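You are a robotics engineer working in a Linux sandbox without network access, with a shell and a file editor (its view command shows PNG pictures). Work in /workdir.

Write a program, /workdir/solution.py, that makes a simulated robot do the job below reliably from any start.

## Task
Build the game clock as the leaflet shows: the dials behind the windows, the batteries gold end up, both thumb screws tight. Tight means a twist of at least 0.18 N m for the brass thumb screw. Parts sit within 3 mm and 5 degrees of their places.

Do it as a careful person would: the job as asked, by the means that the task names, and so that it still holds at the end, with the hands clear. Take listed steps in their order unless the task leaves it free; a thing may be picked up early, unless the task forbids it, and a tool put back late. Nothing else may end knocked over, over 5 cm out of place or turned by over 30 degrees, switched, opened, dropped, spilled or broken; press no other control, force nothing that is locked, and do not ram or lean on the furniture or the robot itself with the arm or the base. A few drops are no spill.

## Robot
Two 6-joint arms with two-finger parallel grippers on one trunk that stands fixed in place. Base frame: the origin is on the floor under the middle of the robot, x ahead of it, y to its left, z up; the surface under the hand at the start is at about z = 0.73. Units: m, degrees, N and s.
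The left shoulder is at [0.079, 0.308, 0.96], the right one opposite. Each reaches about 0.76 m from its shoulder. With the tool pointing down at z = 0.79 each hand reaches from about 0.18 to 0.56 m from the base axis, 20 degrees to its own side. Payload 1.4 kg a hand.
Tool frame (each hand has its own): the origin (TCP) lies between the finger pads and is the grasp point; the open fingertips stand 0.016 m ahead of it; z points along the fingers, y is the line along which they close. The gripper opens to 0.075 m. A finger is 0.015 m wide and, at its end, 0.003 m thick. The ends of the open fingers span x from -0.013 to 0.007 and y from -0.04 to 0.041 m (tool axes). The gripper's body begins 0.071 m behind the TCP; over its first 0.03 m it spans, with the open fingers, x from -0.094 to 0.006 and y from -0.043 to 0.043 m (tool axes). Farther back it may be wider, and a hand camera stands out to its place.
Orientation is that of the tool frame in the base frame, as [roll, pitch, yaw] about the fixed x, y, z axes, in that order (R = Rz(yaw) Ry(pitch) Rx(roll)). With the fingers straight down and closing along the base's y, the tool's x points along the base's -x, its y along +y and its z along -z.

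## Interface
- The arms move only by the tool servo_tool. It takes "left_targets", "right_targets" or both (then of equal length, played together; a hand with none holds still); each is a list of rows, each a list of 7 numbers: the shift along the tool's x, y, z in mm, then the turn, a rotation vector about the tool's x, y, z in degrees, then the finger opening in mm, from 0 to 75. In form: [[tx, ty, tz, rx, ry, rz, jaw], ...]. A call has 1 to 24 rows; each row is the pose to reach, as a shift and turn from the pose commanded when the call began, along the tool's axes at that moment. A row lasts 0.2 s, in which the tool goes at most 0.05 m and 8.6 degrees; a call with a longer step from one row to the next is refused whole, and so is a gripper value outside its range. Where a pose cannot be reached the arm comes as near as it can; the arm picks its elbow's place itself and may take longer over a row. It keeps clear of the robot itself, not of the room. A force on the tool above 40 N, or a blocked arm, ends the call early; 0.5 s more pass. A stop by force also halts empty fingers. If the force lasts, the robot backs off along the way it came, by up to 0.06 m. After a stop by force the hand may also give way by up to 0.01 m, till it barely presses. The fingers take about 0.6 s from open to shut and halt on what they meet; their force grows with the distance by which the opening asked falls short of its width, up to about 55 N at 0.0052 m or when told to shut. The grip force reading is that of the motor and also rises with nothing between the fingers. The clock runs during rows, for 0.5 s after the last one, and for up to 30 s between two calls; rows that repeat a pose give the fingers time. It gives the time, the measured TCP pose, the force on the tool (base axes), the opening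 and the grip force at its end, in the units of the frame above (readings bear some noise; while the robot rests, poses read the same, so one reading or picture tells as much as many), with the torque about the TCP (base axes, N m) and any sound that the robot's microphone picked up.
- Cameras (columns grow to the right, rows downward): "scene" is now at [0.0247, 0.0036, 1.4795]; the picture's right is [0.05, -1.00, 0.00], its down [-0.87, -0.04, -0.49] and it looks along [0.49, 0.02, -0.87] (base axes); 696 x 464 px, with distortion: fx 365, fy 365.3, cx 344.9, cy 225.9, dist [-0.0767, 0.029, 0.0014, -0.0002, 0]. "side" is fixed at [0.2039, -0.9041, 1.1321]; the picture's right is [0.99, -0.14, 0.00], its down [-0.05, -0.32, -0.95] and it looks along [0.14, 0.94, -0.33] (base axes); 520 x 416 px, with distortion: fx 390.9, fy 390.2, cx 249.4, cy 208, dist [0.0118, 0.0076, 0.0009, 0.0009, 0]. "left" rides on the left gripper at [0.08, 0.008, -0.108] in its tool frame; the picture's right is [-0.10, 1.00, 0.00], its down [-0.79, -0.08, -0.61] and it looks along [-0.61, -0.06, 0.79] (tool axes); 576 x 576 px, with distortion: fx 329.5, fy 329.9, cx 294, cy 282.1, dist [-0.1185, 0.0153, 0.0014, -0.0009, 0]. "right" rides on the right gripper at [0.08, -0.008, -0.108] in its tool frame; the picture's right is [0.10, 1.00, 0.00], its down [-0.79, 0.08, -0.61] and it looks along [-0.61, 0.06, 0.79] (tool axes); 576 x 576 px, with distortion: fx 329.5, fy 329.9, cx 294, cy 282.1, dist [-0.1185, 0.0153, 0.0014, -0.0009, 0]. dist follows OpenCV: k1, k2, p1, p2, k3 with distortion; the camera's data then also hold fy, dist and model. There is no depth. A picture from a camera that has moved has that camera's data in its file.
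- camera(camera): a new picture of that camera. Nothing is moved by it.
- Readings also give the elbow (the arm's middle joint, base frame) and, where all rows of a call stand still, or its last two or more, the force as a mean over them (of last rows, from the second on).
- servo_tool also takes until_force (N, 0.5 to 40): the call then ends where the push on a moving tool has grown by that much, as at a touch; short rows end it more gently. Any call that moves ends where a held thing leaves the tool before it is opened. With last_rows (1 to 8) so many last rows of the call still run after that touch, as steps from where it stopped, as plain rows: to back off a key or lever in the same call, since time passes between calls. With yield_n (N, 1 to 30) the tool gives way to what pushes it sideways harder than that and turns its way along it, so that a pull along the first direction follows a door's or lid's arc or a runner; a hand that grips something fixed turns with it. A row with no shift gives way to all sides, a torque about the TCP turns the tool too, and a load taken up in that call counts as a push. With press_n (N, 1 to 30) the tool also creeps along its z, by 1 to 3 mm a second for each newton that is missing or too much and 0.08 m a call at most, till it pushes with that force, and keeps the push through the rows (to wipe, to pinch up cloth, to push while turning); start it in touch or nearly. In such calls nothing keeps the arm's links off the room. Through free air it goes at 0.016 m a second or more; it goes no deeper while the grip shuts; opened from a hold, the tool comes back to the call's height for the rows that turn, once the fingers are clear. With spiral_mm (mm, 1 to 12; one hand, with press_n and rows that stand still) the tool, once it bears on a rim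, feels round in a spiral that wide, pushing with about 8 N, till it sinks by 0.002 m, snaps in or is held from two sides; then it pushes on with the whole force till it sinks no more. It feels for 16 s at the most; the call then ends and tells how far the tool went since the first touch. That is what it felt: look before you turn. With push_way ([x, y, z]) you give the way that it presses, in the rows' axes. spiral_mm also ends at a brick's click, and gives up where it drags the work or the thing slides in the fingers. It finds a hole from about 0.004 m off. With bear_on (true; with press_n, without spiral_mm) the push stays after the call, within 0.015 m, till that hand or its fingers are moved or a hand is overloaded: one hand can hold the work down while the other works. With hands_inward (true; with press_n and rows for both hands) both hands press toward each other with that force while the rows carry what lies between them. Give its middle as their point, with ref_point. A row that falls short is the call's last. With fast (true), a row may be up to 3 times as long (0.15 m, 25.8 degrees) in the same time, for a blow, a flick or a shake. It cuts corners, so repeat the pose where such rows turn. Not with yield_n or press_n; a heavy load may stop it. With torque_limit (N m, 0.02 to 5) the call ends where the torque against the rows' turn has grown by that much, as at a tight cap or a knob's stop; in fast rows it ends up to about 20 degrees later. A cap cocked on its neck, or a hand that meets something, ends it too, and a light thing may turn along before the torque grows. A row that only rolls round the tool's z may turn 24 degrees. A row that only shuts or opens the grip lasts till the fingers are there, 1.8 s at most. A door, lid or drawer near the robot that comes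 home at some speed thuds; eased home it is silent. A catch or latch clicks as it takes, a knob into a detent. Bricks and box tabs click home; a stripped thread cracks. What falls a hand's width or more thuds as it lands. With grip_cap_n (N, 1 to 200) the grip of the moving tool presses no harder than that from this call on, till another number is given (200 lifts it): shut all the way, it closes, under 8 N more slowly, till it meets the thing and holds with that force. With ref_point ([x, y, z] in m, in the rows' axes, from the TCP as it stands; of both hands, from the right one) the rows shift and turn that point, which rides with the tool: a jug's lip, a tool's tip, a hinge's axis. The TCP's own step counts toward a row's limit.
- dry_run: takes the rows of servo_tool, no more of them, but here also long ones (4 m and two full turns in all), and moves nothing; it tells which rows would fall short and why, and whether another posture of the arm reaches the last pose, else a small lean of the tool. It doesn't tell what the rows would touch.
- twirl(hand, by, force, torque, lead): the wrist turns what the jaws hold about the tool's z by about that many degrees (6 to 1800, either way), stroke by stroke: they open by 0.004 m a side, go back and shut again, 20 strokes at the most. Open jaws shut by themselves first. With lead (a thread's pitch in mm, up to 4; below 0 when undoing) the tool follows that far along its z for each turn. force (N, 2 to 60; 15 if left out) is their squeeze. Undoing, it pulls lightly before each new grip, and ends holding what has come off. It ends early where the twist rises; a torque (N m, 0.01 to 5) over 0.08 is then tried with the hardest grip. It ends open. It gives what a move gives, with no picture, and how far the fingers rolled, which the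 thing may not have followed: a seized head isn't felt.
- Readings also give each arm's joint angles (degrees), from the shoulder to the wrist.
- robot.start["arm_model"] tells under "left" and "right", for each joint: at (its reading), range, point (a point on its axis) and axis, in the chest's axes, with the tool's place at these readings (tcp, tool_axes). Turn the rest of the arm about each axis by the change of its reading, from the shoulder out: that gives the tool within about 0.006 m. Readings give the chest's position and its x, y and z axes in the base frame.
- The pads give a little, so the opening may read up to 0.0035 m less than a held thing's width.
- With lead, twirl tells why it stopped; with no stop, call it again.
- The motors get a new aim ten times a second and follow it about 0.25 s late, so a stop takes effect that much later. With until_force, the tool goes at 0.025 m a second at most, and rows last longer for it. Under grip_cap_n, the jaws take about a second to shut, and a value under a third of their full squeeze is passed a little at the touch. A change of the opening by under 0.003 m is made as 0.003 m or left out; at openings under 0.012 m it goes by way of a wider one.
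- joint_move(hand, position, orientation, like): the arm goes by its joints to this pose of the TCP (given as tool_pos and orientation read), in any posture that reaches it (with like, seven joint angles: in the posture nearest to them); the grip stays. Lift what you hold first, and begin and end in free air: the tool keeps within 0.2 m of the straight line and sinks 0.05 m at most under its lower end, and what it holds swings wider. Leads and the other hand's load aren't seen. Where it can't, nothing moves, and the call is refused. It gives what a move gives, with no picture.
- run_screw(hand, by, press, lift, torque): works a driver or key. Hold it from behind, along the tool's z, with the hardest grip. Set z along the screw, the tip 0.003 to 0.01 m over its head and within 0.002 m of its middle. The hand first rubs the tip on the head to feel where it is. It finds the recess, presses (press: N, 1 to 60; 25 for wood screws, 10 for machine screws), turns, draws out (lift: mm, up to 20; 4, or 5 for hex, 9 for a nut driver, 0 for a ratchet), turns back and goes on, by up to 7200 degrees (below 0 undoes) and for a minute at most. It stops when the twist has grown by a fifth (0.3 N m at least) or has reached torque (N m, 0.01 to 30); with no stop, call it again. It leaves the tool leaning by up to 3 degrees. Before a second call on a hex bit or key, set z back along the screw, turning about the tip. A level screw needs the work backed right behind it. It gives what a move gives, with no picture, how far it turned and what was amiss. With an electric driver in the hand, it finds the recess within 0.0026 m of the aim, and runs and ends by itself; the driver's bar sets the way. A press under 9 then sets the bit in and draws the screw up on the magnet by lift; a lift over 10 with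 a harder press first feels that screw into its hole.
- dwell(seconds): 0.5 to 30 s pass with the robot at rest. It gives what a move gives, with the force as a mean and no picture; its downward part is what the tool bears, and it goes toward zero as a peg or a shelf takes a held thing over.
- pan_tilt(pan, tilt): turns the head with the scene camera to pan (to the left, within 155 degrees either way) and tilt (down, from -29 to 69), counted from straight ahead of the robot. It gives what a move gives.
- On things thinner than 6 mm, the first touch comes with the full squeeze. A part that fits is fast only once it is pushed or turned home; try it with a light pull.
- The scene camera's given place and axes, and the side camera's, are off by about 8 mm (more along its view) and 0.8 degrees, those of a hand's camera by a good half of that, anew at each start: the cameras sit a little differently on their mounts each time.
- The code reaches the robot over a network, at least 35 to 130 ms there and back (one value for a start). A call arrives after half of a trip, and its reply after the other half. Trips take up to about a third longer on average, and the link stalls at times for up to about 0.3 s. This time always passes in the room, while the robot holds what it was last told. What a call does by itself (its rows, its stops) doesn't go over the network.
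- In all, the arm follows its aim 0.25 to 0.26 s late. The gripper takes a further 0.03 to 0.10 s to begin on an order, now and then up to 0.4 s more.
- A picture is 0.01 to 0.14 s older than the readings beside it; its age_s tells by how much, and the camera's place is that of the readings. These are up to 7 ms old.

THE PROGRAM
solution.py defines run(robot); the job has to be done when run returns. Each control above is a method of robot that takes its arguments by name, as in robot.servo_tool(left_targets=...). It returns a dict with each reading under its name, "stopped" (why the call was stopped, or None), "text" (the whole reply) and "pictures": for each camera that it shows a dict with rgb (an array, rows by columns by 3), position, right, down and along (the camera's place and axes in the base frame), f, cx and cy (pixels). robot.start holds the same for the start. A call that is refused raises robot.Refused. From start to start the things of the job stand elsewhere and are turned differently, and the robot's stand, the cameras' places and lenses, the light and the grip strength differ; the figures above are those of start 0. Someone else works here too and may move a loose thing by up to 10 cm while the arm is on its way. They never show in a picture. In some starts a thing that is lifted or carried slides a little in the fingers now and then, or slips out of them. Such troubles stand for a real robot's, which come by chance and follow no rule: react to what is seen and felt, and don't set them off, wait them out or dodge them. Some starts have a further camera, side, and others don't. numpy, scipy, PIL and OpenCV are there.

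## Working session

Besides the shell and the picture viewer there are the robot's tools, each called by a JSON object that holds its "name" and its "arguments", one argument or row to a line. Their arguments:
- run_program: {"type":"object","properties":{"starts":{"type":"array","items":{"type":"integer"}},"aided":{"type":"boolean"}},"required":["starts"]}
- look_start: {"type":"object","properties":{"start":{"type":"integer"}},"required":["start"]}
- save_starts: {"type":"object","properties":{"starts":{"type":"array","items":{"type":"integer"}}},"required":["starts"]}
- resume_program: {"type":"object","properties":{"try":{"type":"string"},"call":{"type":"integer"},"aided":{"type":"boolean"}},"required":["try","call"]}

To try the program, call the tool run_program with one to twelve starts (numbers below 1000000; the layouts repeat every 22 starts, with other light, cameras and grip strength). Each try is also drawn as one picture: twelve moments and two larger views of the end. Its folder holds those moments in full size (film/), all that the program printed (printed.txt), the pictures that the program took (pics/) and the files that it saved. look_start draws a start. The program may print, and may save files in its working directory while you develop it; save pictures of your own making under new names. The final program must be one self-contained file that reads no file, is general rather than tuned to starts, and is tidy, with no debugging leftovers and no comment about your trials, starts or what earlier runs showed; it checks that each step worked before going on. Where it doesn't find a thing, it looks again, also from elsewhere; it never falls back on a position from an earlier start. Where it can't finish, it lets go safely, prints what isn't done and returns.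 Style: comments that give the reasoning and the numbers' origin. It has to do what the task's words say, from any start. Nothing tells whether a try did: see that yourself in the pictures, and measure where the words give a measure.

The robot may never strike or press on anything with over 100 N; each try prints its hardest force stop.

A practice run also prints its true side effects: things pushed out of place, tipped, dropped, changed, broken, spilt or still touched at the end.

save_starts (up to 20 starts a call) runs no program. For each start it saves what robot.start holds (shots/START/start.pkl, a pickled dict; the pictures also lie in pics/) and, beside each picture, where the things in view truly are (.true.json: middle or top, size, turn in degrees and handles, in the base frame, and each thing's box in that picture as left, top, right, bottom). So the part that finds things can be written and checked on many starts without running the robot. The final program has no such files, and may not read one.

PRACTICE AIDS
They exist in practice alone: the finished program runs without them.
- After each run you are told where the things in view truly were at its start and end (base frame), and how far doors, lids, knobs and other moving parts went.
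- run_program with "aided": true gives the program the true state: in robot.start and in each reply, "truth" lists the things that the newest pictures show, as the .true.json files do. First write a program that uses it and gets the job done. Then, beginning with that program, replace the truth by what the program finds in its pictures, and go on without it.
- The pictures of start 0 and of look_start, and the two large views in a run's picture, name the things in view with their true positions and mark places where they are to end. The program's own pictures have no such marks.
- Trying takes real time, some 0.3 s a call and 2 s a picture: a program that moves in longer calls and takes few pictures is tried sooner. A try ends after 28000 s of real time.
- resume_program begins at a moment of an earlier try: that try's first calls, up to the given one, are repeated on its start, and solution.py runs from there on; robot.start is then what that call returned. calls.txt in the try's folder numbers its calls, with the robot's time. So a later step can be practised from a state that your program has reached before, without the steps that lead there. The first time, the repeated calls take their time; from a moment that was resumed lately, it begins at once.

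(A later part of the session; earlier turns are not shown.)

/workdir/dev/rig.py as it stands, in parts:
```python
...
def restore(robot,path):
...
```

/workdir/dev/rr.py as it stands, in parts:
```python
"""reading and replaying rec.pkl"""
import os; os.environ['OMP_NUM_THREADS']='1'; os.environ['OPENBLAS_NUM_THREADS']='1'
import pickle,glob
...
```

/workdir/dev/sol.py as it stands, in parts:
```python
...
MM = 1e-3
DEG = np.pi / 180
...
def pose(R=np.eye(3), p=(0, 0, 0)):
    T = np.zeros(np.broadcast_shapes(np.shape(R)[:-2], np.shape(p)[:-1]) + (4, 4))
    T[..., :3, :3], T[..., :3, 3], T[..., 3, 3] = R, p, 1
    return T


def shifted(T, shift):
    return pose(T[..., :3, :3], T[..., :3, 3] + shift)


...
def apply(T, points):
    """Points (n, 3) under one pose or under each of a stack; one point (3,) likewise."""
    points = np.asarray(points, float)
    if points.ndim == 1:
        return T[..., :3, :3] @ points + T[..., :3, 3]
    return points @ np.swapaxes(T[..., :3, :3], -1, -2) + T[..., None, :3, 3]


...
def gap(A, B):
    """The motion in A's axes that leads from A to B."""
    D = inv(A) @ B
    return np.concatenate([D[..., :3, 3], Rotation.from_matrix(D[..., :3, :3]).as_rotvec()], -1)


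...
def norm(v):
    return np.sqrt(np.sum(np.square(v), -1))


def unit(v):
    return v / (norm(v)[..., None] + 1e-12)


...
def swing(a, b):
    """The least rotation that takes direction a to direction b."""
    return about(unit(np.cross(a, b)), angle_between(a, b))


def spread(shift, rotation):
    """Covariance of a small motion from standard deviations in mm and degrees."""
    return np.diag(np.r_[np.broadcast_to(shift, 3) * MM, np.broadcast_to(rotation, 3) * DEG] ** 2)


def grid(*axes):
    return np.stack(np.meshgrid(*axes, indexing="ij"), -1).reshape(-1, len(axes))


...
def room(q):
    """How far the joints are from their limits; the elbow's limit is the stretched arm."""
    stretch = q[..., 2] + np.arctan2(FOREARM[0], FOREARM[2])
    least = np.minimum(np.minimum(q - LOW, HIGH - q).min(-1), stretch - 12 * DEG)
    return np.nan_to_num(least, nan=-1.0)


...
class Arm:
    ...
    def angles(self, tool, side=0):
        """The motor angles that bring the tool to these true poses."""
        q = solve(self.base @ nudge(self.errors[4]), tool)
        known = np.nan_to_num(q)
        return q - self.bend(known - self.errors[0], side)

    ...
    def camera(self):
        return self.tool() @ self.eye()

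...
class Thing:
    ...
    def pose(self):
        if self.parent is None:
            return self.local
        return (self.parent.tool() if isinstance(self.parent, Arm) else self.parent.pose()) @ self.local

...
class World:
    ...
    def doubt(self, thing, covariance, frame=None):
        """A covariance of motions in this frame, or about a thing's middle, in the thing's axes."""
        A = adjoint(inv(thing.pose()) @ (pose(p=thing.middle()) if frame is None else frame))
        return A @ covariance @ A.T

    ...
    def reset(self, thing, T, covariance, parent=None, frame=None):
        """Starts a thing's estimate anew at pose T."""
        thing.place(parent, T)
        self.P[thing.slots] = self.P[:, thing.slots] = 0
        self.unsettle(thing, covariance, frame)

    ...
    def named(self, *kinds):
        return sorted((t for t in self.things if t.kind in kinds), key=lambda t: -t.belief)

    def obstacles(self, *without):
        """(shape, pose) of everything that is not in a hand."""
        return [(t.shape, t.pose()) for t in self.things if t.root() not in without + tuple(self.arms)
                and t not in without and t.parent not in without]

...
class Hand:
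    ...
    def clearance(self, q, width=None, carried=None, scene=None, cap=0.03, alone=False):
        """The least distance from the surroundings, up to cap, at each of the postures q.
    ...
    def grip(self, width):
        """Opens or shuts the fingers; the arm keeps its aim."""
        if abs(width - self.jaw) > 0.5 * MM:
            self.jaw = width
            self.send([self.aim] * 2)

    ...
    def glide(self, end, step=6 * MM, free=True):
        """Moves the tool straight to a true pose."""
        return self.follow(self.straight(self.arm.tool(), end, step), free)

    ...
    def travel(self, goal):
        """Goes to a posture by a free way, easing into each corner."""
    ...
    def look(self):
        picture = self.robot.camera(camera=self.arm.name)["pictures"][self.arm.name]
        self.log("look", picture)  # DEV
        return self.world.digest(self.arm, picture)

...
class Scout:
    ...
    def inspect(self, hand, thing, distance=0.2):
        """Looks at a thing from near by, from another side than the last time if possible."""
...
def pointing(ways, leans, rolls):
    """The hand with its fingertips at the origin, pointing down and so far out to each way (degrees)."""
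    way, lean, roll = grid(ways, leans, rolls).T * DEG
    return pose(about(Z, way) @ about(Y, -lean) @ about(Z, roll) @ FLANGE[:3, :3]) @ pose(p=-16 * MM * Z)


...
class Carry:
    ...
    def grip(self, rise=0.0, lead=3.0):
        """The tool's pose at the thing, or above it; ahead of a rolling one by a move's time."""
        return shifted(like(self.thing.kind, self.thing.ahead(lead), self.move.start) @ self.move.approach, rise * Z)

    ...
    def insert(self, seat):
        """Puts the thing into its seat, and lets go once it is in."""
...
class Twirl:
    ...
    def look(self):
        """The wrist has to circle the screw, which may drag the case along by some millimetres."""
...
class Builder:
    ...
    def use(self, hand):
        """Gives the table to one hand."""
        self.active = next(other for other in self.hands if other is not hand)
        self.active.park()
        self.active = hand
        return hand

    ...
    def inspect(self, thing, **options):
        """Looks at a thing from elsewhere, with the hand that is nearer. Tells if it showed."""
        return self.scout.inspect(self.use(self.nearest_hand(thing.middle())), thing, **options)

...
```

View /workdir/v/a.png

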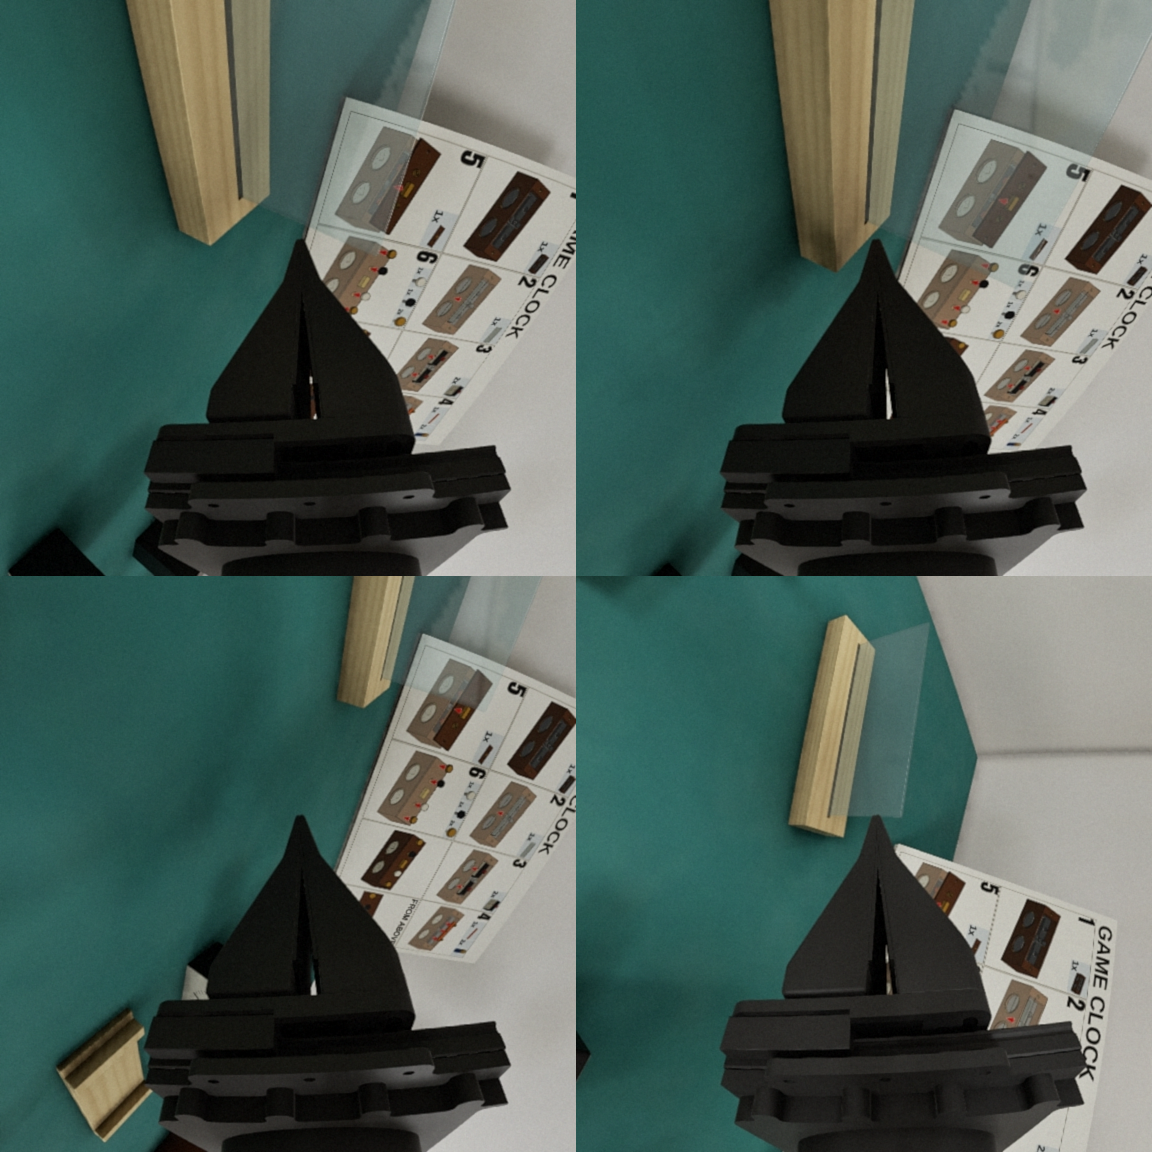

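```bash
cd /workdir/dev; cat > h1.py <<'E'
from rig import *
b=restore(None,'/workdir/runs/050_start19/c153.pkl');w=b.world;P=b.planner
holder=w.named('pane holder')[0];T=holder.pose();hand=b.hands[0]
print(T[:3,3],T[:3,0])
fixed=w.obstacles(holder)
for hitch in ((-84,14),(-88,5),(-90,0),(-90,-5),(-90,-10)):
    start=apply(T,np.r_[hitch,20]*MM);out=unit((start-hand.arm.base[:3,3])*(1,1,0))
    G=grid((-20,-10,0,10,20),range(48,84,4),range(0,360,15))
    H=pointing((-20,-10,0,10,20),range(48,84,4),range(0,360,15))
    tools=pose(swing(X,out),start)@H
    q=hand.arm.angles(tools);rm=room(q)/DEG
    cl=hand.clearance(hand.arm.angles(shifted(tools,6*MM*Z)),0,scene=fixed,cap=.012,alone=True)
    ok=(rm>2)&(cl>3*MM)
    print(hitch,'dist %.3f'%norm((start-hand.arm.base[:3,3])[:2]),ok.sum())
    for r in sorted(set(G[ok,2])):
        s=ok&(G[:,2]==r);i=np.flatnonzero(s)[rm[s].argmax()]
        print('   roll',r,'n',s.sum(),'leans',G[s,1].min(),G[s,1].max(),'best',G[i],'room %.1f clear %.1f'%(rm[i],cl[i]/MM),'y_z %.2f'%tools[i,2,1])
E
python h1.py
```

```text
[0.81 0.13 0.73] [ 0.44  0.9  -0.  ]
(-84, 14) dist 0.735 146
   roll 30 n 2 leans 60 60 best [10 60 30] room 5.6 clear 7.6 y_z -0.43
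   roll 45 n 7 leans 60 64 best [10 64 45] room 19.2 clear 9.5 y_z -0.64
   roll 60 n 17 leans 56 72 best [10 72 60] room 29.0 clear 6.3 y_z -0.82
   roll 75 n 18 leans 56 72 best [10 72 75] room 29.9 clear 8.4 y_z -0.92
   roll 90 n 21 leans 52 72 best [ 0 72 90] room 26.4 clear 6.0 y_z -0.95
   roll 105 n 8 leans 48 60 best [  0  56 105] room 14.4 clear 12.0 y_z -0.80
   roll 120 n 1 leans 56 56 best [-10  56 120] room 6.5 clear 5.7 y_z -0.72
   roll 240 n 1 leans 56 56 best [ 10  56 240] room 8.5 clear 5.7 y_z 0.72
   roll 255 n 9 leans 48 60 best [  0  56 255] room 16.3 clear 12.0 y_z 0.80
   roll 270 n 19 leans 52 72 best [-10  72 270] room 26.4 clear 6.0 y_z 0.95
   roll 285 n 17 leans 56 72 best [-10  72 285] room 29.9 clear 8.4 y_z 0.92
   roll 300 n 17 leans 56 72 best [-10  72 300] room 29.0 clear 6.3 y_z 0.82
   roll 315 n 7 leans 60 64 best [-10  64 315] room 19.2 clear 9.5 y_z 0.64
   roll 330 n 2 leans 60 60 best [-10  60 330] room 5.7 clear 7.6 y_z 0.43
(-88, 5) dist 0.744 98
   roll 45 n 3 leans 64 64 best [10 64 45] room 11.3 clear 9.5 y_z -0.64
   roll 60 n 12 leans 60 72 best [10 72 60] room 23.4 clear 6.3 y_z -0.82
   roll 75 n 14 leans 60 72 best [10 72 75] room 24.5 clear 8.4 y_z -0.92
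   roll 90 n 16 leans 56 72 best [10 72 90] room 24.3 clear 6.0 y_z -0.95
   roll 105 n 5 leans 52 60 best [  0  60 105] room 14.1 clear 11.1 y_z -0.84
   roll 255 n 6 leans 52 60 best [  0  60 255] room 14.2 clear 11.1 y_z 0.84
   roll 270 n 14 leans 56 72 best [-10  72 270] room 25.1 clear 6.0 y_z 0.95
   roll 285 n 13 leans 60 72 best [-10  72 285] room 24.5 clear 8.4 y_z 0.92
   roll 300 n 12 leans 60 72 best [-10  72 300] room 23.4 clear 6.3 y_z 0.82
   roll 315 n 3 leans 64 64 best [-10  64 315] room 11.3 clear 9.5 y_z 0.64
(-90, 0) dist 0.748 76
   roll 45 n 1 leans 64 64 best [10 64 45] room 5.3 clear 9.5 y_z -0.64
   roll 60 n 9 leans 64 72 best [10 72 60] room 19.9 clear 6.3 y_z -0.82
   roll 75 n 11 leans 60 72 best [10 72 75] room 21.1 clear 8.4 y_z -0.92
   roll 90 n 13 leans 56 72 best [10 72 90] room 21.8 clear 6.0 y_z -0.95
   roll 105 n 3 leans 56 60 best [  0  60 105] room 9.2 clear 11.1 y_z -0.84
   roll 255 n 5 leans 56 64 best [-10  60 255] room 9.7 clear 11.1 y_z 0.84
   roll 270 n 13 leans 56 72 best [-10  72 270] room 21.8 clear 6.0 y_z 0.95
   roll 285 n 11 leans 60 72 best [-10  72 285] room 21.1 clear 8.4 y_z 0.92
   roll 300 n 9 leans 64 72 best [-10  72 300] room 19.9 clear 6.3 y_z 0.82
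   roll 315 n 1 leans 64 64 best [-10  64 315] room 5.3 clear 9.5 y_z 0.64
(-90, -5) dist 0.753 63
   roll 60 n 7 leans 64 72 best [10 72 60] room 15.7 clear 6.3 y_z -0.82
   roll 75 n 8 leans 64 72 best [10 72 75] room 17.1 clear 8.4 y_z -0.92
   roll 90 n 11 leans 60 72 best [10 72 90] room 17.9 clear 6.0 y_z -0.95
   roll 105 n 5 leans 60 64 best [  0  64 105] room 8.7 clear 3.0 y_z -0.87
   roll 255 n 6 leans 60 64 best [-10  64 255] room 10.2 clear 3.0 y_z 0.87
   roll 270 n 11 leans 60 72 best [-10  72 270] room 17.9 clear 6.0 y_z 0.95
   roll 285 n 8 leans 64 72 best [-10  72 285] room 17.1 clear 8.4 y_z 0.92
   roll 300 n 7 leans 64 72 best [-10  72 300] room 15.7 clear 6.3 y_z 0.82
(-90, -10) dist 0.758 43
   roll 60 n 5 leans 68 72 best [10 72 60] room 10.7 clear 6.3 y_z -0.82
   roll 75 n 5 leans 68 72 best [10 72 75] room 12.4 clear 8.4 y_z -0.92
   roll 90 n 8 leans 64 72 best [10 72 90] room 13.4 clear 6.0 y_z -0.95
   roll 105 n 3 leans 60 64 best [ 10  64 105] room 8.1 clear 3.0 y_z -0.87
   roll 255 n 4 leans 60 64 best [-10  64 255] room 10.1 clear 3.0 y_z 0.87
   roll 270 n 8 leans 64 72 best [-10  72 270] room 13.4 clear 6.0 y_z 0.95
   roll 285 n 5 leans 68 72 best [-10  72 285] room 12.4 clear 8.4 y_z 0.92
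   roll 300 n 5 leans 68 72 best [-10  72 300] room 10.7 clear 6.3 y_z 0.82
```

```bash
cd /workdir; cat > solution.py <<'E'
import os; os.environ['OMP_NUM_THREADS']='1'; os.environ['OPENBLAS_NUM_THREADS']='1'
import sys; sys.path.insert(0,'/workdir/dev')
from rig import *
@quiet
def run(robot):
    b=restore(robot,'/workdir/runs/050_start19/c153.pkl');w=b.world
    holder=w.named('pane holder')[0];hand=b.use(b.hands[0]);hand.grip(0)
    for hitch,way,lean,roll,load in (((-90,0),0,64,270,5),((-90,0),0,64,270,2.5),((-90,0),-10,68,300,5),((-84,14),-10,60,330,4),((-90,0),0,64,270,10)):
      try:
        def tool():
            start=apply(holder.pose(),np.r_[hitch,20]*MM);out=unit((start-hand.arm.base[:3,3])*(1,1,0))
            return pose(swing(X,out),start)@pointing([way],[lean],[roll])[0],out
        hand.travel(hand.arm.angles(shifted(tool()[0],0.03*Z)))
        for rise in (0.012,0.002):
            holder.play=w.doubt(holder,spread(4,.5));hand.look()
            hand.glide(shifted(tool()[0],rise*Z),3*MM,free=False)
        T0=holder.pose();t,out=tool();hand.load=-load
        for s in (0,0.008,0.016,0.03):
            hand.glide(shifted(t,-s*out),2*MM,free=False)
            print('   s',s,(hand.arm.tool()-shifted(t,-s*out))[:3,3]/MM)
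            if s in (0.008,0.016): cv2.imwrite('x_%d_%d_%d_%d.png'%(hitch[0],roll,load,s*1000),hand.robot.camera(camera='left')['pictures']['left']['rgb'][...,::-1])
        hand.load=0
        hand.glide(shifted(hand.arm.tool(),0.04*Z),4*MM,free=False)
        w.reset(holder,shifted(T0,-0.008*out),spread((15,15,.2),(.2,.2,8)))
        hand.look();b.inspect(holder)
        print(hitch,way,lean,roll,load,'moved',gap(T0,holder.pose())/np.repeat((MM,DEG),3),holder.seen==w.pictures)
      except Trouble as e: print('Trouble',e);hand.load=0;hand.rise(.05)
E
```

```text
(no output)
```

{"name": "resume_program", "arguments": {
  "try": "050_start19",
  "call": 153
}}

```text
start 19: the program ran to its end; ended at 461 s after 83 calls; force stops 0; side effects: none; picture: runs/051_start19/film.png
truly, at the start (base frame, m): wooden clock case middle [0.629, -0.109, 0.782], turned 11.0 degrees; clear dial pane middle [0.805, 0.131, 0.778], turned -116.0 degrees; clock movement middle [0.639, 0.116, 0.768], turned 9.0 degrees; blue battery middle [0.509, 0.197, 0.755], turned -87.0 degrees; black clock plunger middle [0.734, 0.276, 0.75], turned -86.0 degrees; clock movement middle [0.53, 0.008, 0.768], turned -142.0 degrees; blue battery middle [0.406, -0.081, 0.755], turned 92.0 degrees; white clock plunger middle [0.507, -0.295, 0.75], turned 159.0 degrees; orange rocker bar middle [0.333, 0.002, 0.734], turned -104.0 degrees; wooden clock top middle [0.357, -0.33, 0.745], turned 44.0 degrees; brass thumb screw middle [0.444, 0.128, 0.739], turned 6.0 degrees; brass thumb screw middle [0.454, -0.042, 0.739], turned 129.0 degrees; small parts holder middle [0.233, -0.134, 0.741], turned -135.0 degrees; rocker rest middle [0.47, 0.053, 0.736], turned -135.0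 degrees
truly, at the end (base frame, m): wooden clock case middle [0.262, -0.219, 0.782], turned 45.0 degrees; clear dial pane middle [0.802, 0.132, 0.778], turned -118.0 degrees; clock movement middle [0.501, -0.142, 0.768], turned -60.0 degrees; blue battery middle [0.509, 0.197, 0.755], turned -87.0 degrees; black clock plunger middle [0.734, 0.276, 0.75], turned -86.0 degrees; clock movement middle [0.53, 0.008, 0.768], turned -142.0 degrees; blue battery middle [0.406, -0.081, 0.755], turned 92.0 degrees; white clock plunger middle [0.507, -0.295, 0.75], turned 159.0 degrees; orange rocker bar middle [0.333, 0.002, 0.734], turned -104.0 degrees; wooden clock top middle [0.357, -0.33, 0.745], turned 44.0 degrees; brass thumb screw middle [0.444, 0.128, 0.739], turned 6.0 degrees; brass thumb screw middle [0.454, -0.042, 0.739], turned 129.0 degrees; pane holder middle [0.803, 0.131, 0.74], turned -118.0 degrees; small parts holder middle [0.658, 0.29, 0.741], turned -135.0 degrees; game clock leaflet middle [0.818, -0.223, 0.863], turned -138.0 degrees; rocker rest middle [0.47, 0.053, 0.736], turned -135.0 degrees
1x Trouble the left arm was stopped: stopped in row 6 (left hand): the arm was blocked (hand
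```

```bash
cd /workdir; cat runs/051_start19/log.txt | cut -c1-250; ls runs/051_start19; python - <<'E'
import cv2,numpy as np,glob,os
fs=sorted(glob.glob('runs/051_start19/x_*.png'),key=os.path.getmtime);print(fs)
ims=[cv2.resize(cv2.imread(f)[60:340,140:420],None,fx=1.4,fy=1.4) for f in fs]
for f,i in zip(fs,ims): cv2.putText(i,os.path.basename(f),(5,20),0,.6,(0,255,255),2)
while len(ims)%4: ims.append(ims[0]*0)
cv2.imwrite('v/a.png',np.vstack([np.hstack(ims[k:k+4]) for k in range(0,len(ims),4)]))
E
```

```text
   s 0 [ 0.89 -0.68 -0.43]
   s 0.008 [ 0.83 -1.2  -0.53]
   s 0.016 [ 1.55  0.9  -0.55]
   s 0.03 [ -8.35   3.71 -19.25]
(-90, 0) 0 64 270 5 moved [-0.71  0.87  0.01  0.07 -0.05 -0.38] True
   s 0 [-0.15 -0.13  1.03]
   s 0.008 [ 0.87 -0.49  0.8 ]
   s 0.016 [ 1.35 -0.4   0.91]
   s 0.03 [-3.13  0.55 -7.89]
(-90, 0) 0 64 270 2.5 moved [-2.32  0.6   0.01  0.03  0.01 -0.67] True
   s 0 [ 1.41 -1.05  2.24]
   s 0.008 [ 2.19 -0.82  2.21]
   s 0.016 [ 1.8  -0.07  2.22]
   s 0.03 [ -8.     2.02 -16.12]
(-90, 0) -10 68 300 5 moved [ 1.46  0.9   0.05  0.05  0.01 -0.5 ] True
   s 0 [ 4.94 -1.18  3.32]
   s 0.008 [ 5.19 -1.96  3.84]
   s 0.016 [ -7.69   2.95 -13.83]
   s 0.03 [ -4.24   0.86 -14.26]
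(-84, 14) -10 60 330 4 moved [ 1.53  0.01  0.01 -0.    0.04  0.18] True
Trouble the left arm was stopped: stopped in row 6 (left hand): the arm was blocked (hand on something outside); the commanded pose is now the measured one
calls.txt
film
film.png
log.txt
pics
printed.txt
rec.pkl
solution.py
x_-84_330_4_16.png
x_-84_330_4_8.png
x_-90_270_2_16.png
x_-90_270_2_8.png
x_-90_270_5_16.png
x_-90_270_5_8.png
x_-90_300_5_16.png
x_-90_300_5_8.png
['runs/051_start19/x_-90_270_5_8.png', 'runs/051_start19/x_-90_270_5_16.png', 'runs/051_start19/x_-90_270_2_8.png', 'runs/051_start19/x_-90_270_2_16.png', 'runs/051_start19/x_-90_300_5_8.png', 'runs/051_start19/x_-90_300_5_16.png', 'runs/051_start19/x_-84_330_4_8.png', 'runs/051_start19/x_-84_330_4_16.png']
```

View /workdir/v/a.png

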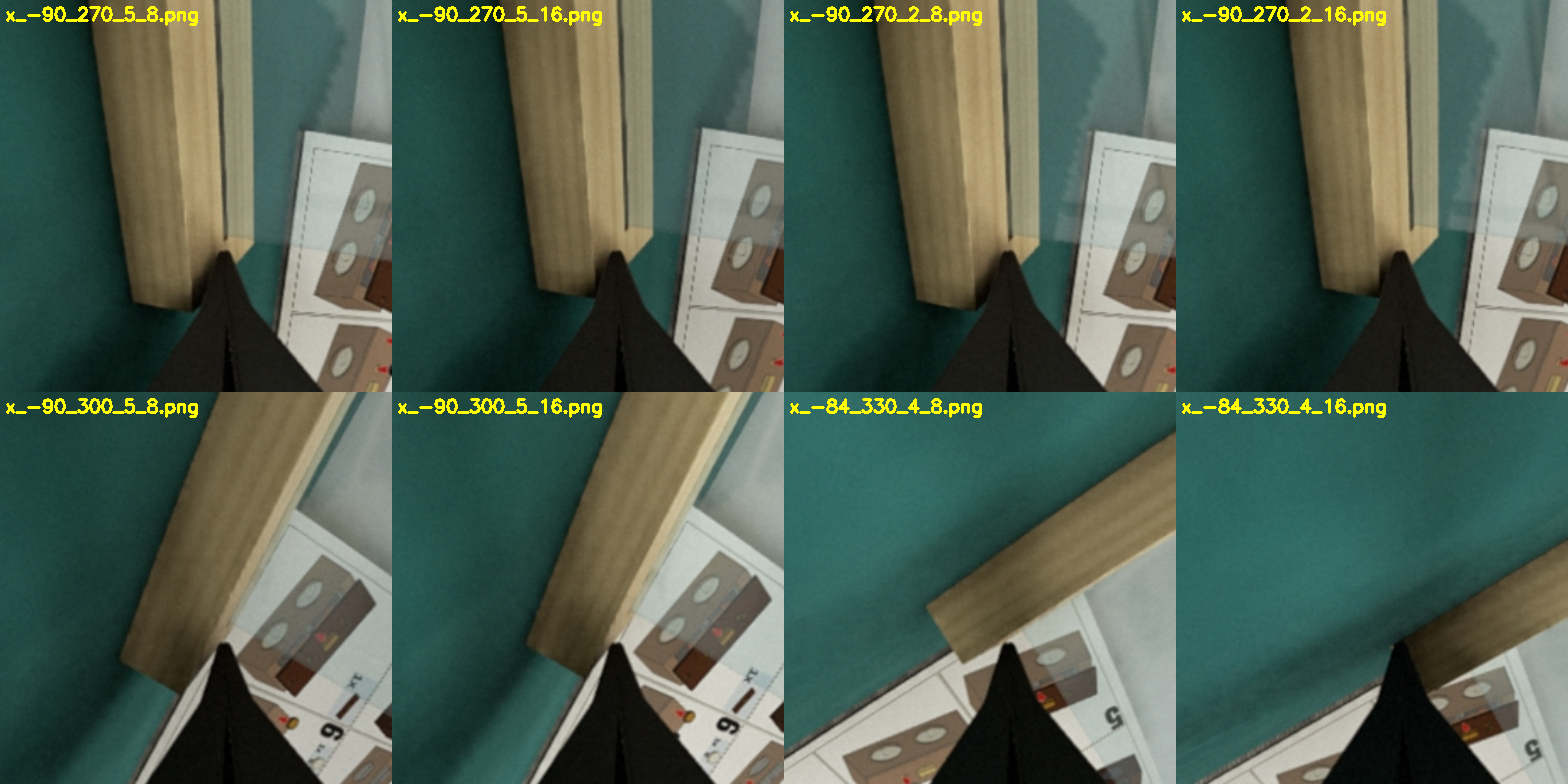

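```bash
cd /workdir; cat src/80_handling.py
```

```text
# ------------------------------------------------------------------------------- handling

# Weights in N, from how far the arm sags under them.
WEIGHTS = {"case": 7.0, "top": 1.0, "movement": 0.6, "pane": 0.5}
SWUNG = 12 * DEG  # a part that leans so much over its seat has swung round in the fingers


class Carry:
    """Carries out one Move: takes the thing up, and sets it down or into its seat."""

    def __init__(self, world, move, thing):
        self.world, self.move, self.thing, self.hand, self.arm = world, move, thing, move.hand, move.hand.arm

    def pads(self):
        return self.arm.tool() @ pose(p=PAD * Z)

    def shown(self, thing):
        return thing in self.world.things and thing.seen == self.world.pictures

    def grip(self, rise=0.0, lead=3.0):
        """The tool's pose at the thing, or above it; ahead of a rolling one by a move's time."""
        return shifted(like(self.thing.kind, self.thing.ahead(lead), self.move.start) @ self.move.approach, rise * Z)

    def approach(self):
        """Comes down on the thing in stages. Each picture shows whether it is still there, and
        the nearer ones where it is to a fraction of a millimetre."""
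        hand, thing = self.hand, self.thing
        hand.grip(self.move.opening)
        planned, sightings = self.grip(), []
        for stage in range(3):
            if stage == 0:
                high = hand.raised(self.arm.angles(self.grip(RISE)), 0.07)
                if hand.clearance(high[None])[0] < 0.01:
                    continue
                hand.travel(high)
            elif stage == 1:
                hand.travel(self.arm.angles(self.grip(RISE)))
            else:
                hand.glide(self.grip(0.012))
            belief, blocked = thing.belief, stage == 2 and self.arm.tool()[2, 3] > self.grip(0.018)[2, 3]
            if room(self.arm.q) < 8 * DEG:
                # An arm that is almost stretched may stand 6 mm from where it is read.
                thing.play = self.world.doubt(thing, spread(4, 0.5))
            hand.look()
            if blocked:
                raise Trouble(f"something is in the way above the {thing.kind}", thing)
            # The pane hardly shows edge on, but its holder does.
            sightings.append(stage > 0 and (self.shown(thing) or self.shown(thing.parent)))
            change = gap(planned, self.grip())
            say("  look", stage, self.shown(thing), thing.hidden, change, *[thing.speed] * bool(thing.speed.any()))  # DEV
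            if thing not in self.world.things or thing.belief < belief:
                raise Trouble(f"the {thing.kind} is not where it was", thing)
            if norm(change[:3]) > 8 * MM + 2 * FETCH * norm(thing.speed) or norm(change[3:]) > 8 * DEG:
                raise Trouble(f"the {thing.kind} lies otherwise than it seemed")
        if not any(sightings) and thing not in self.world.excused:
            raise Trouble(f"the {thing.kind} can't be made out from above it", thing)

    def pick(self):
        world, hand, thing, move = self.world, self.hand, self.thing, self.move
        self.approach()
        # The joints stick, so the hand lands a millimetre or two off; by much more if it meets
        # something. Across the fingers there is the most room for that.
        bias = np.zeros(6)
        for tolerance in (1.8 * MM, 2.2 * MM, 2.6 * MM, 3.2 * MM):
            hand.glide(self.grip() @ nudge(bias), 3 * MM, free=False)
            miss = gap(self.grip(lead=0.6), self.arm.tool())
            say("  miss", miss)  # DEV
            if norm(miss[:3] * (1, 0.6, 1)) < tolerance + 0.5 * norm(thing.speed):
                break
            hand.glide(self.grip(0.012))
            bias[:3] -= 0.6 * np.clip(miss[:3], -3 * MM, 3 * MM)
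        else:
            raise Trouble(f"the hand does not get down to the {thing.kind}", thing)
        hand.grip(0)
        say("  width %.1f of %.1f, %.0f N" % (self.arm.width / MM, move.width / MM, hand.reply[self.arm.name + "_grip_force"]))  # DEV
        # The pads give by up to 3.5 mm.
        if not max(move.width - 4 * MM, move.width / 3) < self.arm.width < move.width + 2.5 * MM:
            hand.grip(move.opening)
            world.unsettle(thing, spread((3, 3, 0.1), (0.1, 0.1, 5)))
            raise Trouble(f"the fingers did not close on the {thing.kind} as they should", thing)
        # The pads centre the thing and turn it flat to them; along them it stays as it was.
        pads, ideal = self.pads(), self.arm.tool() @ inv(move.tool)
        stood = like(thing.kind, thing.pose(), move.start)
        off = gap(pads, stood @ move.approach @ inv(move.tool) @ inv(ideal) @ pads) * (1, 0, 1, 0, 1, 0)
        held = pads @ nudge(off) @ inv(pads) @ ideal
        if thing.kind == "pane":
            world.sought.discard("pane")
            world.reset(thing.parent, held @ inv(stood) @ thing.parent.pose(), spread((3, 3, 0.2), (0.2, 0.2, 3)))
        world.reset(thing, held, spread((1, 0.3, 1), (0.7, 1.5, 0.7)), self.arm, pads)
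        thing.play = world.doubt(thing, spread((3, 0.1, 3), (0.3, 7, 0.3)), pads)
        hand.span, hand.balks, thing.belief = self.arm.width, 0, 4
        self.weigh(sum(WEIGHTS.get(t.kind, 0.2) for t in [thing] + world.children(thing)))
        hand.glide(shifted(self.arm.tool(), RISE * Z), 4 * MM)
        self.check_hold()

    def weigh(self, load):
        """The links bend unseen under a load, by about 0.4 degrees under the case."""
        self.world.moved(self.arm, abs(load - self.hand.load) * 8 * DEG)
        self.hand.load = load

    def check_hold(self):
        """Looks at the thing in the fingers, where it may have slid. Tells whether it showed."""
        if self.hand.lost_hold():
            raise Trouble(f"the {self.thing.kind} slipped out of the fingers")
        self.world.unsettle(self.thing, spread((0.4, 0.03, 0.4), (0.05, 0.5, 0.05)), self.pads())
        before = self.thing.local  # DEV
        self.hand.look()
        say("  hold", self.shown(self.thing), self.thing.hidden, "case", self.shown(self.world.case), gap(before, self.thing.local))  # DEV
        return self.shown(self.thing)

    def aim(self, T):
        """The tool's pose that brings the thing to pose T."""
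        return T @ inv(like(self.thing.kind, self.thing.local, inv(self.move.tool)))

    def let_go(self, parent, rise):
        hand = self.hand
        self.weigh(0)
        self.world.attach(self.thing, parent)
        hand.grip(self.move.width + NARROW)
        # A finger that lies under the thing has to be drawn out lengthwise.
        tool = self.arm.tool()
        away = shifted(tool, rise * (Z if workable(tool) else -tool[:3, 2]))
        try:
            hand.glide(away, 4 * MM, free=False)
        except Stopped:
            # The robot also stops where a finger that still brushed the thing comes off it.
            hand.glide(away, 4 * MM, free=False)

    def put(self):
        """Sets the thing down on the table, and opens only when the table bears it."""
        world, hand, thing, goal = self.world, self.hand, self.thing, self.move.goal
        hand.travel(self.arm.angles(self.aim(shifted(goal, RISE * Z))))
        self.check_hold()
        others = world.obstacles()
        if nearest(apply(goal, thing.shape.body)[None], np.zeros(len(thing.shape.body)), others, 0.01)[0] < 2 * MM:
            raise Trouble(f"the place for the {thing.kind} is no longer free")
        hand.glide(self.aim(shifted(goal, 0.01 * Z)))
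        hand.glide(self.aim(shifted(goal, -3 * MM * Z)), 2 * MM, free=False)
        if hand.load > 1:
            self.weigh(0)
            hand.glide(self.aim(shifted(goal, -3 * MM * Z)), free=False)
        say("  down", gap(self.aim(goal), self.arm.tool()))  # DEV
        if thing.pose()[2, 3] > goal[2, 3] + 7 * MM:
            raise Trouble(f"something is under the {thing.kind}")
        self.let_go(None, RISE)
        world.reset(thing, goal, spread((3, 3, 0.2), (0.3, 0.3, 4)))
        thing.failures.clear()
        if not workable(self.arm.tool()) or thing.belief < 3 and thing is not world.case:
            world.forget(thing)
        hand.look()
        say("  put", self.shown(thing), gap(goal, thing.pose()))  # DEV

    def insert(self, seat):
        """Puts the thing into its seat, and lets go once it is in."""
        world, hand, thing, case = self.world, self.hand, self.thing, self.world.case
        local, drop = seat.poses[self.move.end], seat.drop[self.move.end, self.move.grip]

        def aim(height, aside=np.zeros(3)):
            return self.aim(case.pose() @ shifted(local @ pose(about(Z, aside[2])), (*aside[:2], height)))

        found, planned = case.seen >= world.pictures - 1, aim(0)
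        for stage in range(2):
            if stage:
                hand.glide(aim(seat.mouth + 5 * MM))
            else:
                hand.travel(self.arm.angles(aim(seat.over + 8 * MM * (seat.kind != "pane"))))
            belief = case.belief
            self.check_hold()
            found = self.shown(case) or not stage and self.peek(aim(seat.over + 0.015)) or found
            # A poor fit in plain view is a warning; if it comes back, it is the light's doing.
            misfits = not self.shown(case) and not case.hidden
            if case.belief < belief or stage and (misfits or not found) and case not in world.excused:
                raise Trouble("the case is not where it was", case)
            change = gap(planned, aim(0))
            if norm(change[:3]) > 15 * MM or norm(change[3:]) > 8 * DEG:
                raise Trouble(f"the case has moved, or the {thing.kind} in the fingers")
            if not stage and norm(seat.misfit(case, thing)[:2]) > 3 * MM:
                hand.travel(self.arm.angles(aim(seat.over)))
        if thing.belief < 3:
            hand.balks += 1
            raise Trouble(f"the {thing.kind} does not look right in the fingers")
        felt = self.thread(seat, local) if seat.kind == "pane" else np.zeros(3)
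        if not (self.peck(seat, aim, drop, felt) and self.check_depth(seat)):
            height = seat.misfit(case, thing)[2]
            hand.glide(shifted(self.arm.tool(), max(seat.over - height, 0.01) * Z), free=False)
            raise Trouble(f"the {thing.kind} does not go in", case)
        self.let_go(case, seat.over - drop)
        seat.fill(world, thing)

    def thread(self, seat, local):
        """Brings the pane into the case's mouth, which is only 2 mm longer, and up to the front wall.

        The corner nearer to the fingers dips in first, well clear of the walls, and slides along to
        the end wall; then the other follows. Returns how far off the walls were felt to be.
        """
        case, felt = self.world.case, np.zeros(3)
        side = np.sign((inv(case.pose()) @ self.pads())[0, 3])
        corner = shifted(seat.local, side * self.thing.shape.high[0] * X)

        def aim(along, back, depth, tilt):
            tilted = corner @ pose(about(Y, side * tilt * DEG)) @ inv(corner) @ local
            return self.aim(case.pose() @ shifted(tilted, np.array([side * along, back, -depth]) * MM + seat.mouth * Z))

        # The post between the movements ends 12 mm down. Each wall is aimed past by about 3 mm.
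        stages = np.array([aim(-4, 3.5, -5, 3), aim(-4, 3.5, 5, 3), aim(4, 3.5, 5, 3), aim(4, 3.5, 6, 0),
                           aim(2, -3.5, 6, 0)])
        if room(self.arm.angles(stages)).min() > 0:
            for stage in stages:
                self.hand.glide(stage, 2.5 * MM, free=False)
                say("  thread", seat.misfit(case, self.thing))  # DEV
            felt[:2] = np.clip(seat.misfit(case, self.thing)[:2] - (side * MM / 2, 0), -3 * MM, 3 * MM)
        return felt

    def check_depth(self, seat):
        """The hand also gets down if the thing slides or swings in it, or goes down beside the case."""
        self.check_hold()
        off = seat.misfit(self.world.case, self.thing)
        say("  depth", off)  # DEV
        return norm(off[:2]) < 5.5 * MM and off[2] < seat.inside + 2 * MM and norm(off[3:]) < SWUNG

    def peek(self, hover):
        """Looks past a thing that hides the case, from one side or the other. Tells if it showed."""
        case = self.world.case
        asides = self.arm.angles(shifted(hover, np.outer((0.07, -0.07, 0.11, -0.11), case.pose()[:3, 1])))
        clear = self.hand.clearance(asides, carried=self.hand.burden()) > 5 * MM
        for q in asides[clear & (room(asides) > 6 * DEG)][:3]:
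            if self.hand.route(self.arm.q, q, self.hand.burden()):
                self.hand.travel(q)
                self.check_hold()
                if self.shown(case):
                    return True
        return False

    def peck(self, seat, aim, drop, felt):
        """Works the thing down to the height at which it may be let go. Tells if it got there.

        Each stroke aims 8 mm past where the thing was held up, which presses with about 3 N.
        If it does not get on, it is lifted and tried again: where it landed tells how to aim
        better, and after a few tries the aim wanders outward, in case the pictures misled.
        """
        hand, level, stalls, way, reach = self.hand, seat.mouth, 0, [], 8 * MM
        # The pane is kept leaning on the front wall. Many strokes would swing it in the fingers.
        bias, strokes = (felt - 1.5 * MM * Y, 18) if seat.kind == "pane" else (felt.copy(), 40)
        # A round part may lean along the pads, which is also the way that the camera judges worst.
        along = np.cross((inv(self.world.case.pose()) @ self.arm.tool())[:3, 1], Z)
        stretch = np.eye(3) + np.outer(along, along) * 0.5 * (1 + hand.balks) * (seat.kind in ROUND)
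        for count in range(strokes):
            # Steps of the golden angle fill a disc evenly.
            wander = max(stalls - 3, 0) ** 0.5 * stretch @ np.array(
                [0.5 * MM * np.cos(2.4 * stalls), 0.5 * MM * np.sin(2.4 * stalls), 0.15 * DEG * np.sin(stalls)])
            start = aim(level + 4 * MM, wander + bias) if stalls else self.arm.tool()
            way.append(hand.straight(start, aim(max(level - reach, drop - 3 * MM), wander + bias), 2.5 * MM))
            hand.follow(np.vstack(way), free=False)
            now = seat.misfit(self.world.case, self.thing)
            say("  peck", count, "mouth %.1f drop %.1f" % (seat.mouth / MM, drop / MM), now)  # DEV
            if hand.lost_hold():
                break
            if now[2] < drop + 1.5 * MM or stalls >= 2 and now[2] < seat.inside:
                return True
            if now[2] < level - 3.5 * MM:
                # It has gone in, so this is where the opening is.
                way, reach, level, stalls = [], 16 * MM, now[2], 0
                bias[:2] += wander[:2]
                continue
            bias[:2] -= 0.4 * np.clip((now[:3] - wander - felt)[:2], -3 * MM, 3 * MM)
            if norm(bias - felt) > 9 * MM:
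                # It is caught from the side, and more of this would drag the case along.
                break
            self.world.unsettle(self.world.case, spread((0.3, 0.3, 0), (0, 0, 0.15)))
            if stalls % 4 == 1 or stalls and now[2] < level - 1.5 * MM:
                self.check_hold()
                now = seat.misfit(self.world.case, self.thing)
                if norm(now[3:]) > SWUNG:
                    break
            way, reach, level, stalls = [], 8 * MM, now[2], stalls + 1
            way.append(hand.straight(self.arm.tool(), shifted(self.arm.tool(), 5 * MM * Z)))
        return False


class Twirl:
    """Runs a thumb screw down with the fingers, stroke by stroke, and tightens it."""
    PITCH, TRAVEL = 1.0 * MM, 6.3 * MM  # from where it stands on its thread, to the top's face
    NEEDED, SCATTER = 0.18, 0.04  # N m: the task's twist, and how far a reading may be off

    def __init__(self, world, seat, hand, tool, poses):
        self.world, self.seat, self.screw, self.hand, self.arm = world, seat, seat.thing, hand, hand.arm
        # 2 mm deeper than a pinch, so that the pads cover the whole rim.
        self.tool, self.first, self.span = shifted(tool, -2 * MM * Z), poses[0, :3, :3], (len(poses) - 1) * 15 * DEG
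        self.opening = 23.6 * MM + STROKE_GAP
        self.hold = np.eye(4)  # where the fingers took hold, against where they should have
        self.idle = [0.07]  # torques read while the screw ran freely: mostly the wrist's own friction

    def aim(self, angle, rise=0.0):
        """The tool's pose so far into a stroke. The screw turns clockwise, seen from above."""
        foot = (*self.seat.local[:2, 3], self.screw.local[2, 3] + rise)
        return self.world.case.pose() @ pose(about(Z, -np.asarray(angle)) @ self.first, foot) @ self.tool

    def roll(self, start, end, **options):
        """Rolls about the screw: shut, as the fingers took hold, and 1 mm down; open, as is best."""
        angles = np.linspace(start, end, int(abs(end - start) / (7.2 * DEG)) + 2)[1:]
        tools = self.aim(angles) if self.hand.jaw else self.aim(angles, -MM) @ self.hold
        self.hand.follow(self.arm.angles(tools), free=len(angles) > 3, **options)
        return self.hand.reply[self.arm.name + "_ft_torque"][2]

    def look(self):
        """The wrist has to circle the screw, which may drag the case along by some millimetres."""
        world, case = self.world, self.world.case
        before, belief = case.pose(), case.belief
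        world.unsettle(case, spread((1.5, 1.5, 0), (0, 0, 0.8)))
        world.unsettle(self.screw, spread((0, 0, 0.3), 0))
        self.hand.look()
        say("  screw", self.screw.seen == world.pictures, case.seen == world.pictures, self.seat.misfit(case, self.screw), gap(before, case.pose())[[0, 1, 5]].round(4) * 1000, gap(self.aim(0), self.arm.tool()))  # DEV
        if case.belief < belief or norm(gap(before, case.pose())[:3]) > 0.015:
            raise Trouble("the case is not where it was", case)

    def take_hold(self):
        if norm(gap(self.aim(0), self.arm.tool())[:3]) > 3 * MM:
            self.hand.glide(self.aim(0), 3 * MM, free=False)
        self.hand.grip(0)
        if self.arm.width < 19 * MM:
            raise Trouble("the fingers missed a screw's head", self.screw)
        self.hold, self.screw.belief = inv(self.aim(0)) @ self.arm.tool(), 4

    def firm_up(self):
        """Turns on in steps of 3 degrees. Returns the twist that was surely reached, and the turn.

        From about 0.2 N m on the case would turn with the screw, so the hand bears down with 6 N.
        """
        twists, sure, self.hand.load = [0] * 4, 0, -6
        try:
            for angle in np.arange(3 * DEG, min(self.span, 30 * DEG), 3 * DEG):
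                twists.append(self.roll(angle - 3 * DEG, angle) - np.median(self.idle))
                sure = max(sure, min(twists[-2:]) - self.SCATTER, np.mean(twists[-5:]) - self.SCATTER / 2)
                if sure > self.NEEDED + 0.03:
                    break
        finally:
            self.hand.load = 0
        say("  twists " + " ".join("%.2f" % t for t in twists[4:]), "idle %.2f" % np.median(self.idle), gap(self.aim(angle), self.arm.tool()))  # DEV
        self.roll(angle, angle)
        self.world.unsettle(self.world.case, spread(0, (0, 0, angle / DEG / 5)), self.screw.pose())
        return sure, angle

    def run(self):
        """Tells whether the screw met any resistance."""
        hand, seat, screw = self.hand, self.seat, self.screw
        hand.grip(self.opening)
        hand.travel(self.arm.angles(self.aim(0, 0.025)))
        self.look()
        hand.glide(self.aim(0, 0.012))
        self.look()
        lowest, turned, firm = seat.local[2, 3] - self.TRAVEL, 0, 0
        # Half as many turns again as it takes.
        while turned < 1.5 * 2 * np.pi * self.TRAVEL / self.PITCH and firm < 4:
            self.take_hold()
            if firm:
                twist, angle = self.firm_up()
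                seat.twist = max(seat.twist, twist)
                firm = 4 if twist > self.NEEDED else firm + 1 if twist > 0.07 else 0
            else:
                try:
                    torque, angle = self.roll(0, self.span, torque_limit=0.2), self.span
                    firm = int(torque > np.median(self.idle) + 0.12)
                    self.idle += [torque] * (not firm)
                except Stopped:
                    firm, angle = 1, norm(gap(self.aim(0), self.arm.tool())[3:])
            screw.local[2, 3] = max(screw.local[2, 3] - self.PITCH * angle / (2 * np.pi), lowest)
            hand.grip(self.opening)
            turned += angle
            if firm < 4:
                self.roll(angle, 0)
                self.look()
        say("  turned %.0f" % (turned / DEG))  # DEV
        hand.glide(shifted(self.arm.tool(), 0.025 * Z), 4 * MM, free=False)
        self.look()
        if 0.07 < seat.twist < self.NEEDED:
            raise Trouble("a screw does not get tight", screw)
        return seat.twist > 0.07
```

```bash
cd /workdir/dev; cat ed.py; cat mock.py; sed -n 1,60p ../src/30_shapes.py
```

```text
import glob
def _f(f): return glob.glob('/workdir/src/'+f+'*')[0] if '/' not in f else f
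def sub(f,a,b,n=1):
    f=_f(f)
    s=open(f).read(); assert s.count(a)>=1,(f,a); open(f,'w').write(s.replace(a,b,n))
def between(f,a,b,new):
    """replaces from a up to (not including) b; b=None: to the end"""
    f=_f(f)
    s=open(f).read(); i=s.index(a); j=s.index(b,i+1) if b else len(s); open(f,'w').write(s[:i]+new+s[j:])
"""mock.py run [checkpoint] : plays the job from a checkpoint with an ideal arm and perfect sight"""
from rr import *
import re
def ideal():
    def send(self,aims,**o):
        self.calls=getattr(self,'calls',0)+1+len(aims)//24;self.reply['time_s']+=.2*len(aims)+.6
        self.aim=aims[-1]
    def follow(self,path,free=True,**o):
        path=np.array(path)
        if room(path).min() < -DEG: raise Trouble("a move is out of reach")
        send(self,list(path));self.arm.q=path[-1].copy();self.reply[self.arm.name+'_ft_torque']=[0,0,.5 if o.get('torque_limit') or len(path)==1 else 0]
        return np.zeros(6)
    def grip(self,w,**o):
        self.jaw=w;self.arm.width=w if w else getattr(self,'want',0)
    def look(self):
        w=self.world;w.pictures+=1
        for t in w.things: t.seen,t.hidden,t.belief=w.pictures,False,4
    Hand.send,Hand.follow,Hand.grip,Hand.look=send,follow,grip,look
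    Hand.sync=lambda s:None;Hand.command=lambda s,q:True
    i0=Carry.__init__
    def init(s,w,m,t): i0(s,w,m,t);m.hand.want=m.width
    Carry.__init__=init
    t0=Twirl.__init__
    def tinit(s,*a): t0(s,*a);s.hand.want=.022
    Twirl.__init__=tinit
    Builder.seek=lambda s,seats:not s.missing(seats)
    Builder.PATIENCE=8
    s0=Builder.shove
    def shove(s,t,gone=()):
        plan=s.planner.shove(t,gone);T=t.pose();r=s0(s,t,gone)
        if r:
            d=(plan[2]-plan[1])[:3,3];n=s.world.add(t.kind,shifted(T,d-unit(d)*.008),spread(1,1));n.belief=4
        else: print('no shove for',t.kind)
        return r
    Builder.shove=shove
def restore(path):
    b,n=pickle.load(open(path,'rb'))
    for t in b.world.things:
        t.shape=SHAPES[t.kind]
        if not hasattr(t,'speed'): t.speed,t.track=np.zeros(3),None
    b.world.time=0
    if not hasattr(b,'placed'): b.placed=b.world.case is not None and b.site is None
    res=getattr(b.planner,'reserved',[]);old=b.seats;b.planner=Planner(b.world,b.hands);b.seats=b.planner.seats
    for s,o in zip(b.seats,old): s.thing,s.twist=o.thing,o.twist
    for h in b.hands: h.balks=getattr(h,'balks',0)
    b.home=getattr(b,'home',None);b.hauls=getattr(b,'hauls',0);b.planner.reserved=res;b.vain=getattr(b,'vain',0);b.scout.lure=getattr(b.scout,'lure',1.);b.shoves=getattr(b,'shoves',4);b.world.astray=set();b.world.excused=getattr(b.world,'excused',None) or []
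    return b
def cp(run,n=None):
    d=glob.glob(f'/workdir/runs/{run}*')[0] if not os.path.isdir(f'/workdir/runs/{run}') else f'/workdir/runs/{run}'
    return d+'/c%d.pkl'%(n or min(int(re.findall(r'c(\d+).pkl',f)[0]) for f in glob.glob(d+'/c*.pkl')))
if __name__=='__main__':
    ideal();verbose='v' in sys.argv
    if not verbose:
        s0=sol.say;sol.say=lambda *a:None if str(a[0]).startswith('  ') else s0(*a)
    for r in [a for a in sys.argv[1:] if a!='v']:
        r,*n=r.split(':');b=restore(cp(r,*map(int,n)));t=time.time();print('#####',r,compare(b.world,int(r.split('start')[1]),False))
        for x in b.world.things: x.belief=max(x.belief,2)
        if not n: b.site,b.placed=None,False
        b.build();b.finish();print('cpu %.0f'%(time.time()-t))
# --------------------------------------------------------------------------------- shapes

# Colours as a white-balanced hand camera shows them when the table's green reads 85.
PAINT = {"table": (37, 85, 85), "wood": (72, 40, 23), "pine": (170, 155, 120),
         "brass": (125, 98, 18), "orange": (145, 58, 17), "red": (135, 30, 30),
         "blue": (9, 29, 80), "dark": (24, 25, 28), "white": (178, 180, 180),
         "hole": (5, 5, 5), "steel": (45, 62, 62), "thread": (120, 120, 115), "slot": (95, 80, 60),
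         "glass": (120, 135, 140), "bezel": (70, 80, 15), "stem": (45, 62, 62)}
COLOURS = list(PAINT)
UNSEEN = len(COLOURS)  # the label of pixels that tell nothing
# Seen this nearly end on, a round part's side mirrors the table and its head hides its shank.
END_ON = 25 * DEG


def box(colour, x, y, z, solid=True):
    span = np.sort([x, y, z], 1) * MM
    return span.mean(1), np.diff(span)[:, 0] / 2, (0, 1, 2), False, COLOURS.index(colour), solid


def rod(colour, radius, span, at=(0, 0), axis=2, solid=True):
    """A cylinder along z or y. Its numbers are kept in an order that puts the axis last."""
    return (np.r_[at, np.mean(span)] * MM, np.array([radius, radius, np.ptp(span) / 2]) * MM,
            (0, 1, 2) if axis == 2 else (0, 2, 1), True, COLOURS.index(colour), solid)


def disc(colour, radius, level, at=(0, 0), axis=2):
    """A hole or a ring, drawn as a film on the face that lies at this level."""
    return rod(colour, radius, (level - 0.1, level + 0.1), at, axis, solid=False)


class Shape:
    """A union of boxes and cylinders."""

    def __init__(self, pieces):
        self.centre, self.half, self.order, self.round, self.colour, self.solid = map(
            np.array, zip(*pieces))
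        self.back = np.argsort(self.order, 1)
        every = np.arange(len(pieces))
        self.corners = np.stack([self.place(every, c) for c in grid(*[(-1, 1)] * 3)], 1)
        self.low, self.high = self.corners.min((0, 1)), self.corners.max((0, 1))
        self.middle, self.radius = (self.low + self.high) / 2, norm(self.high - self.low) / 2
        self.skin, self.normal, self.tint, self.area = self.surface(self.radius / 9)
        self.body = self.surface(max(self.radius / 7, 3 * MM), rims=True)[0]

    def place(self, piece, u):
        """Points of pieces, from coordinates that run from -1 to 1 across each."""
        return np.take_along_axis(self.centre[piece] + self.half[piece] * u, self.back[piece], -1)

    def surface(self, step, rims=False):
        """Points on the outside, with their normals, colours and the area each stands for."""
        piece, spots, normals, areas = [], [], [], []
        for i, half in enumerate(self.half):
            counts = np.maximum(np.round(2 * half / step), 1).astype(int)
            ticks = [np.linspace(-1, 1, n + 1) if rims else (np.arange(n) + 0.5) * 2 / n - 1
                     for n in counts]
            cell = 2 * half / counts
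            faces = []
            for k in (2,) if self.round[i] else range(3):
                for side in (-1, 1):
                    u = grid(*ticks[:k], [side], *ticks[k + 1:])
```

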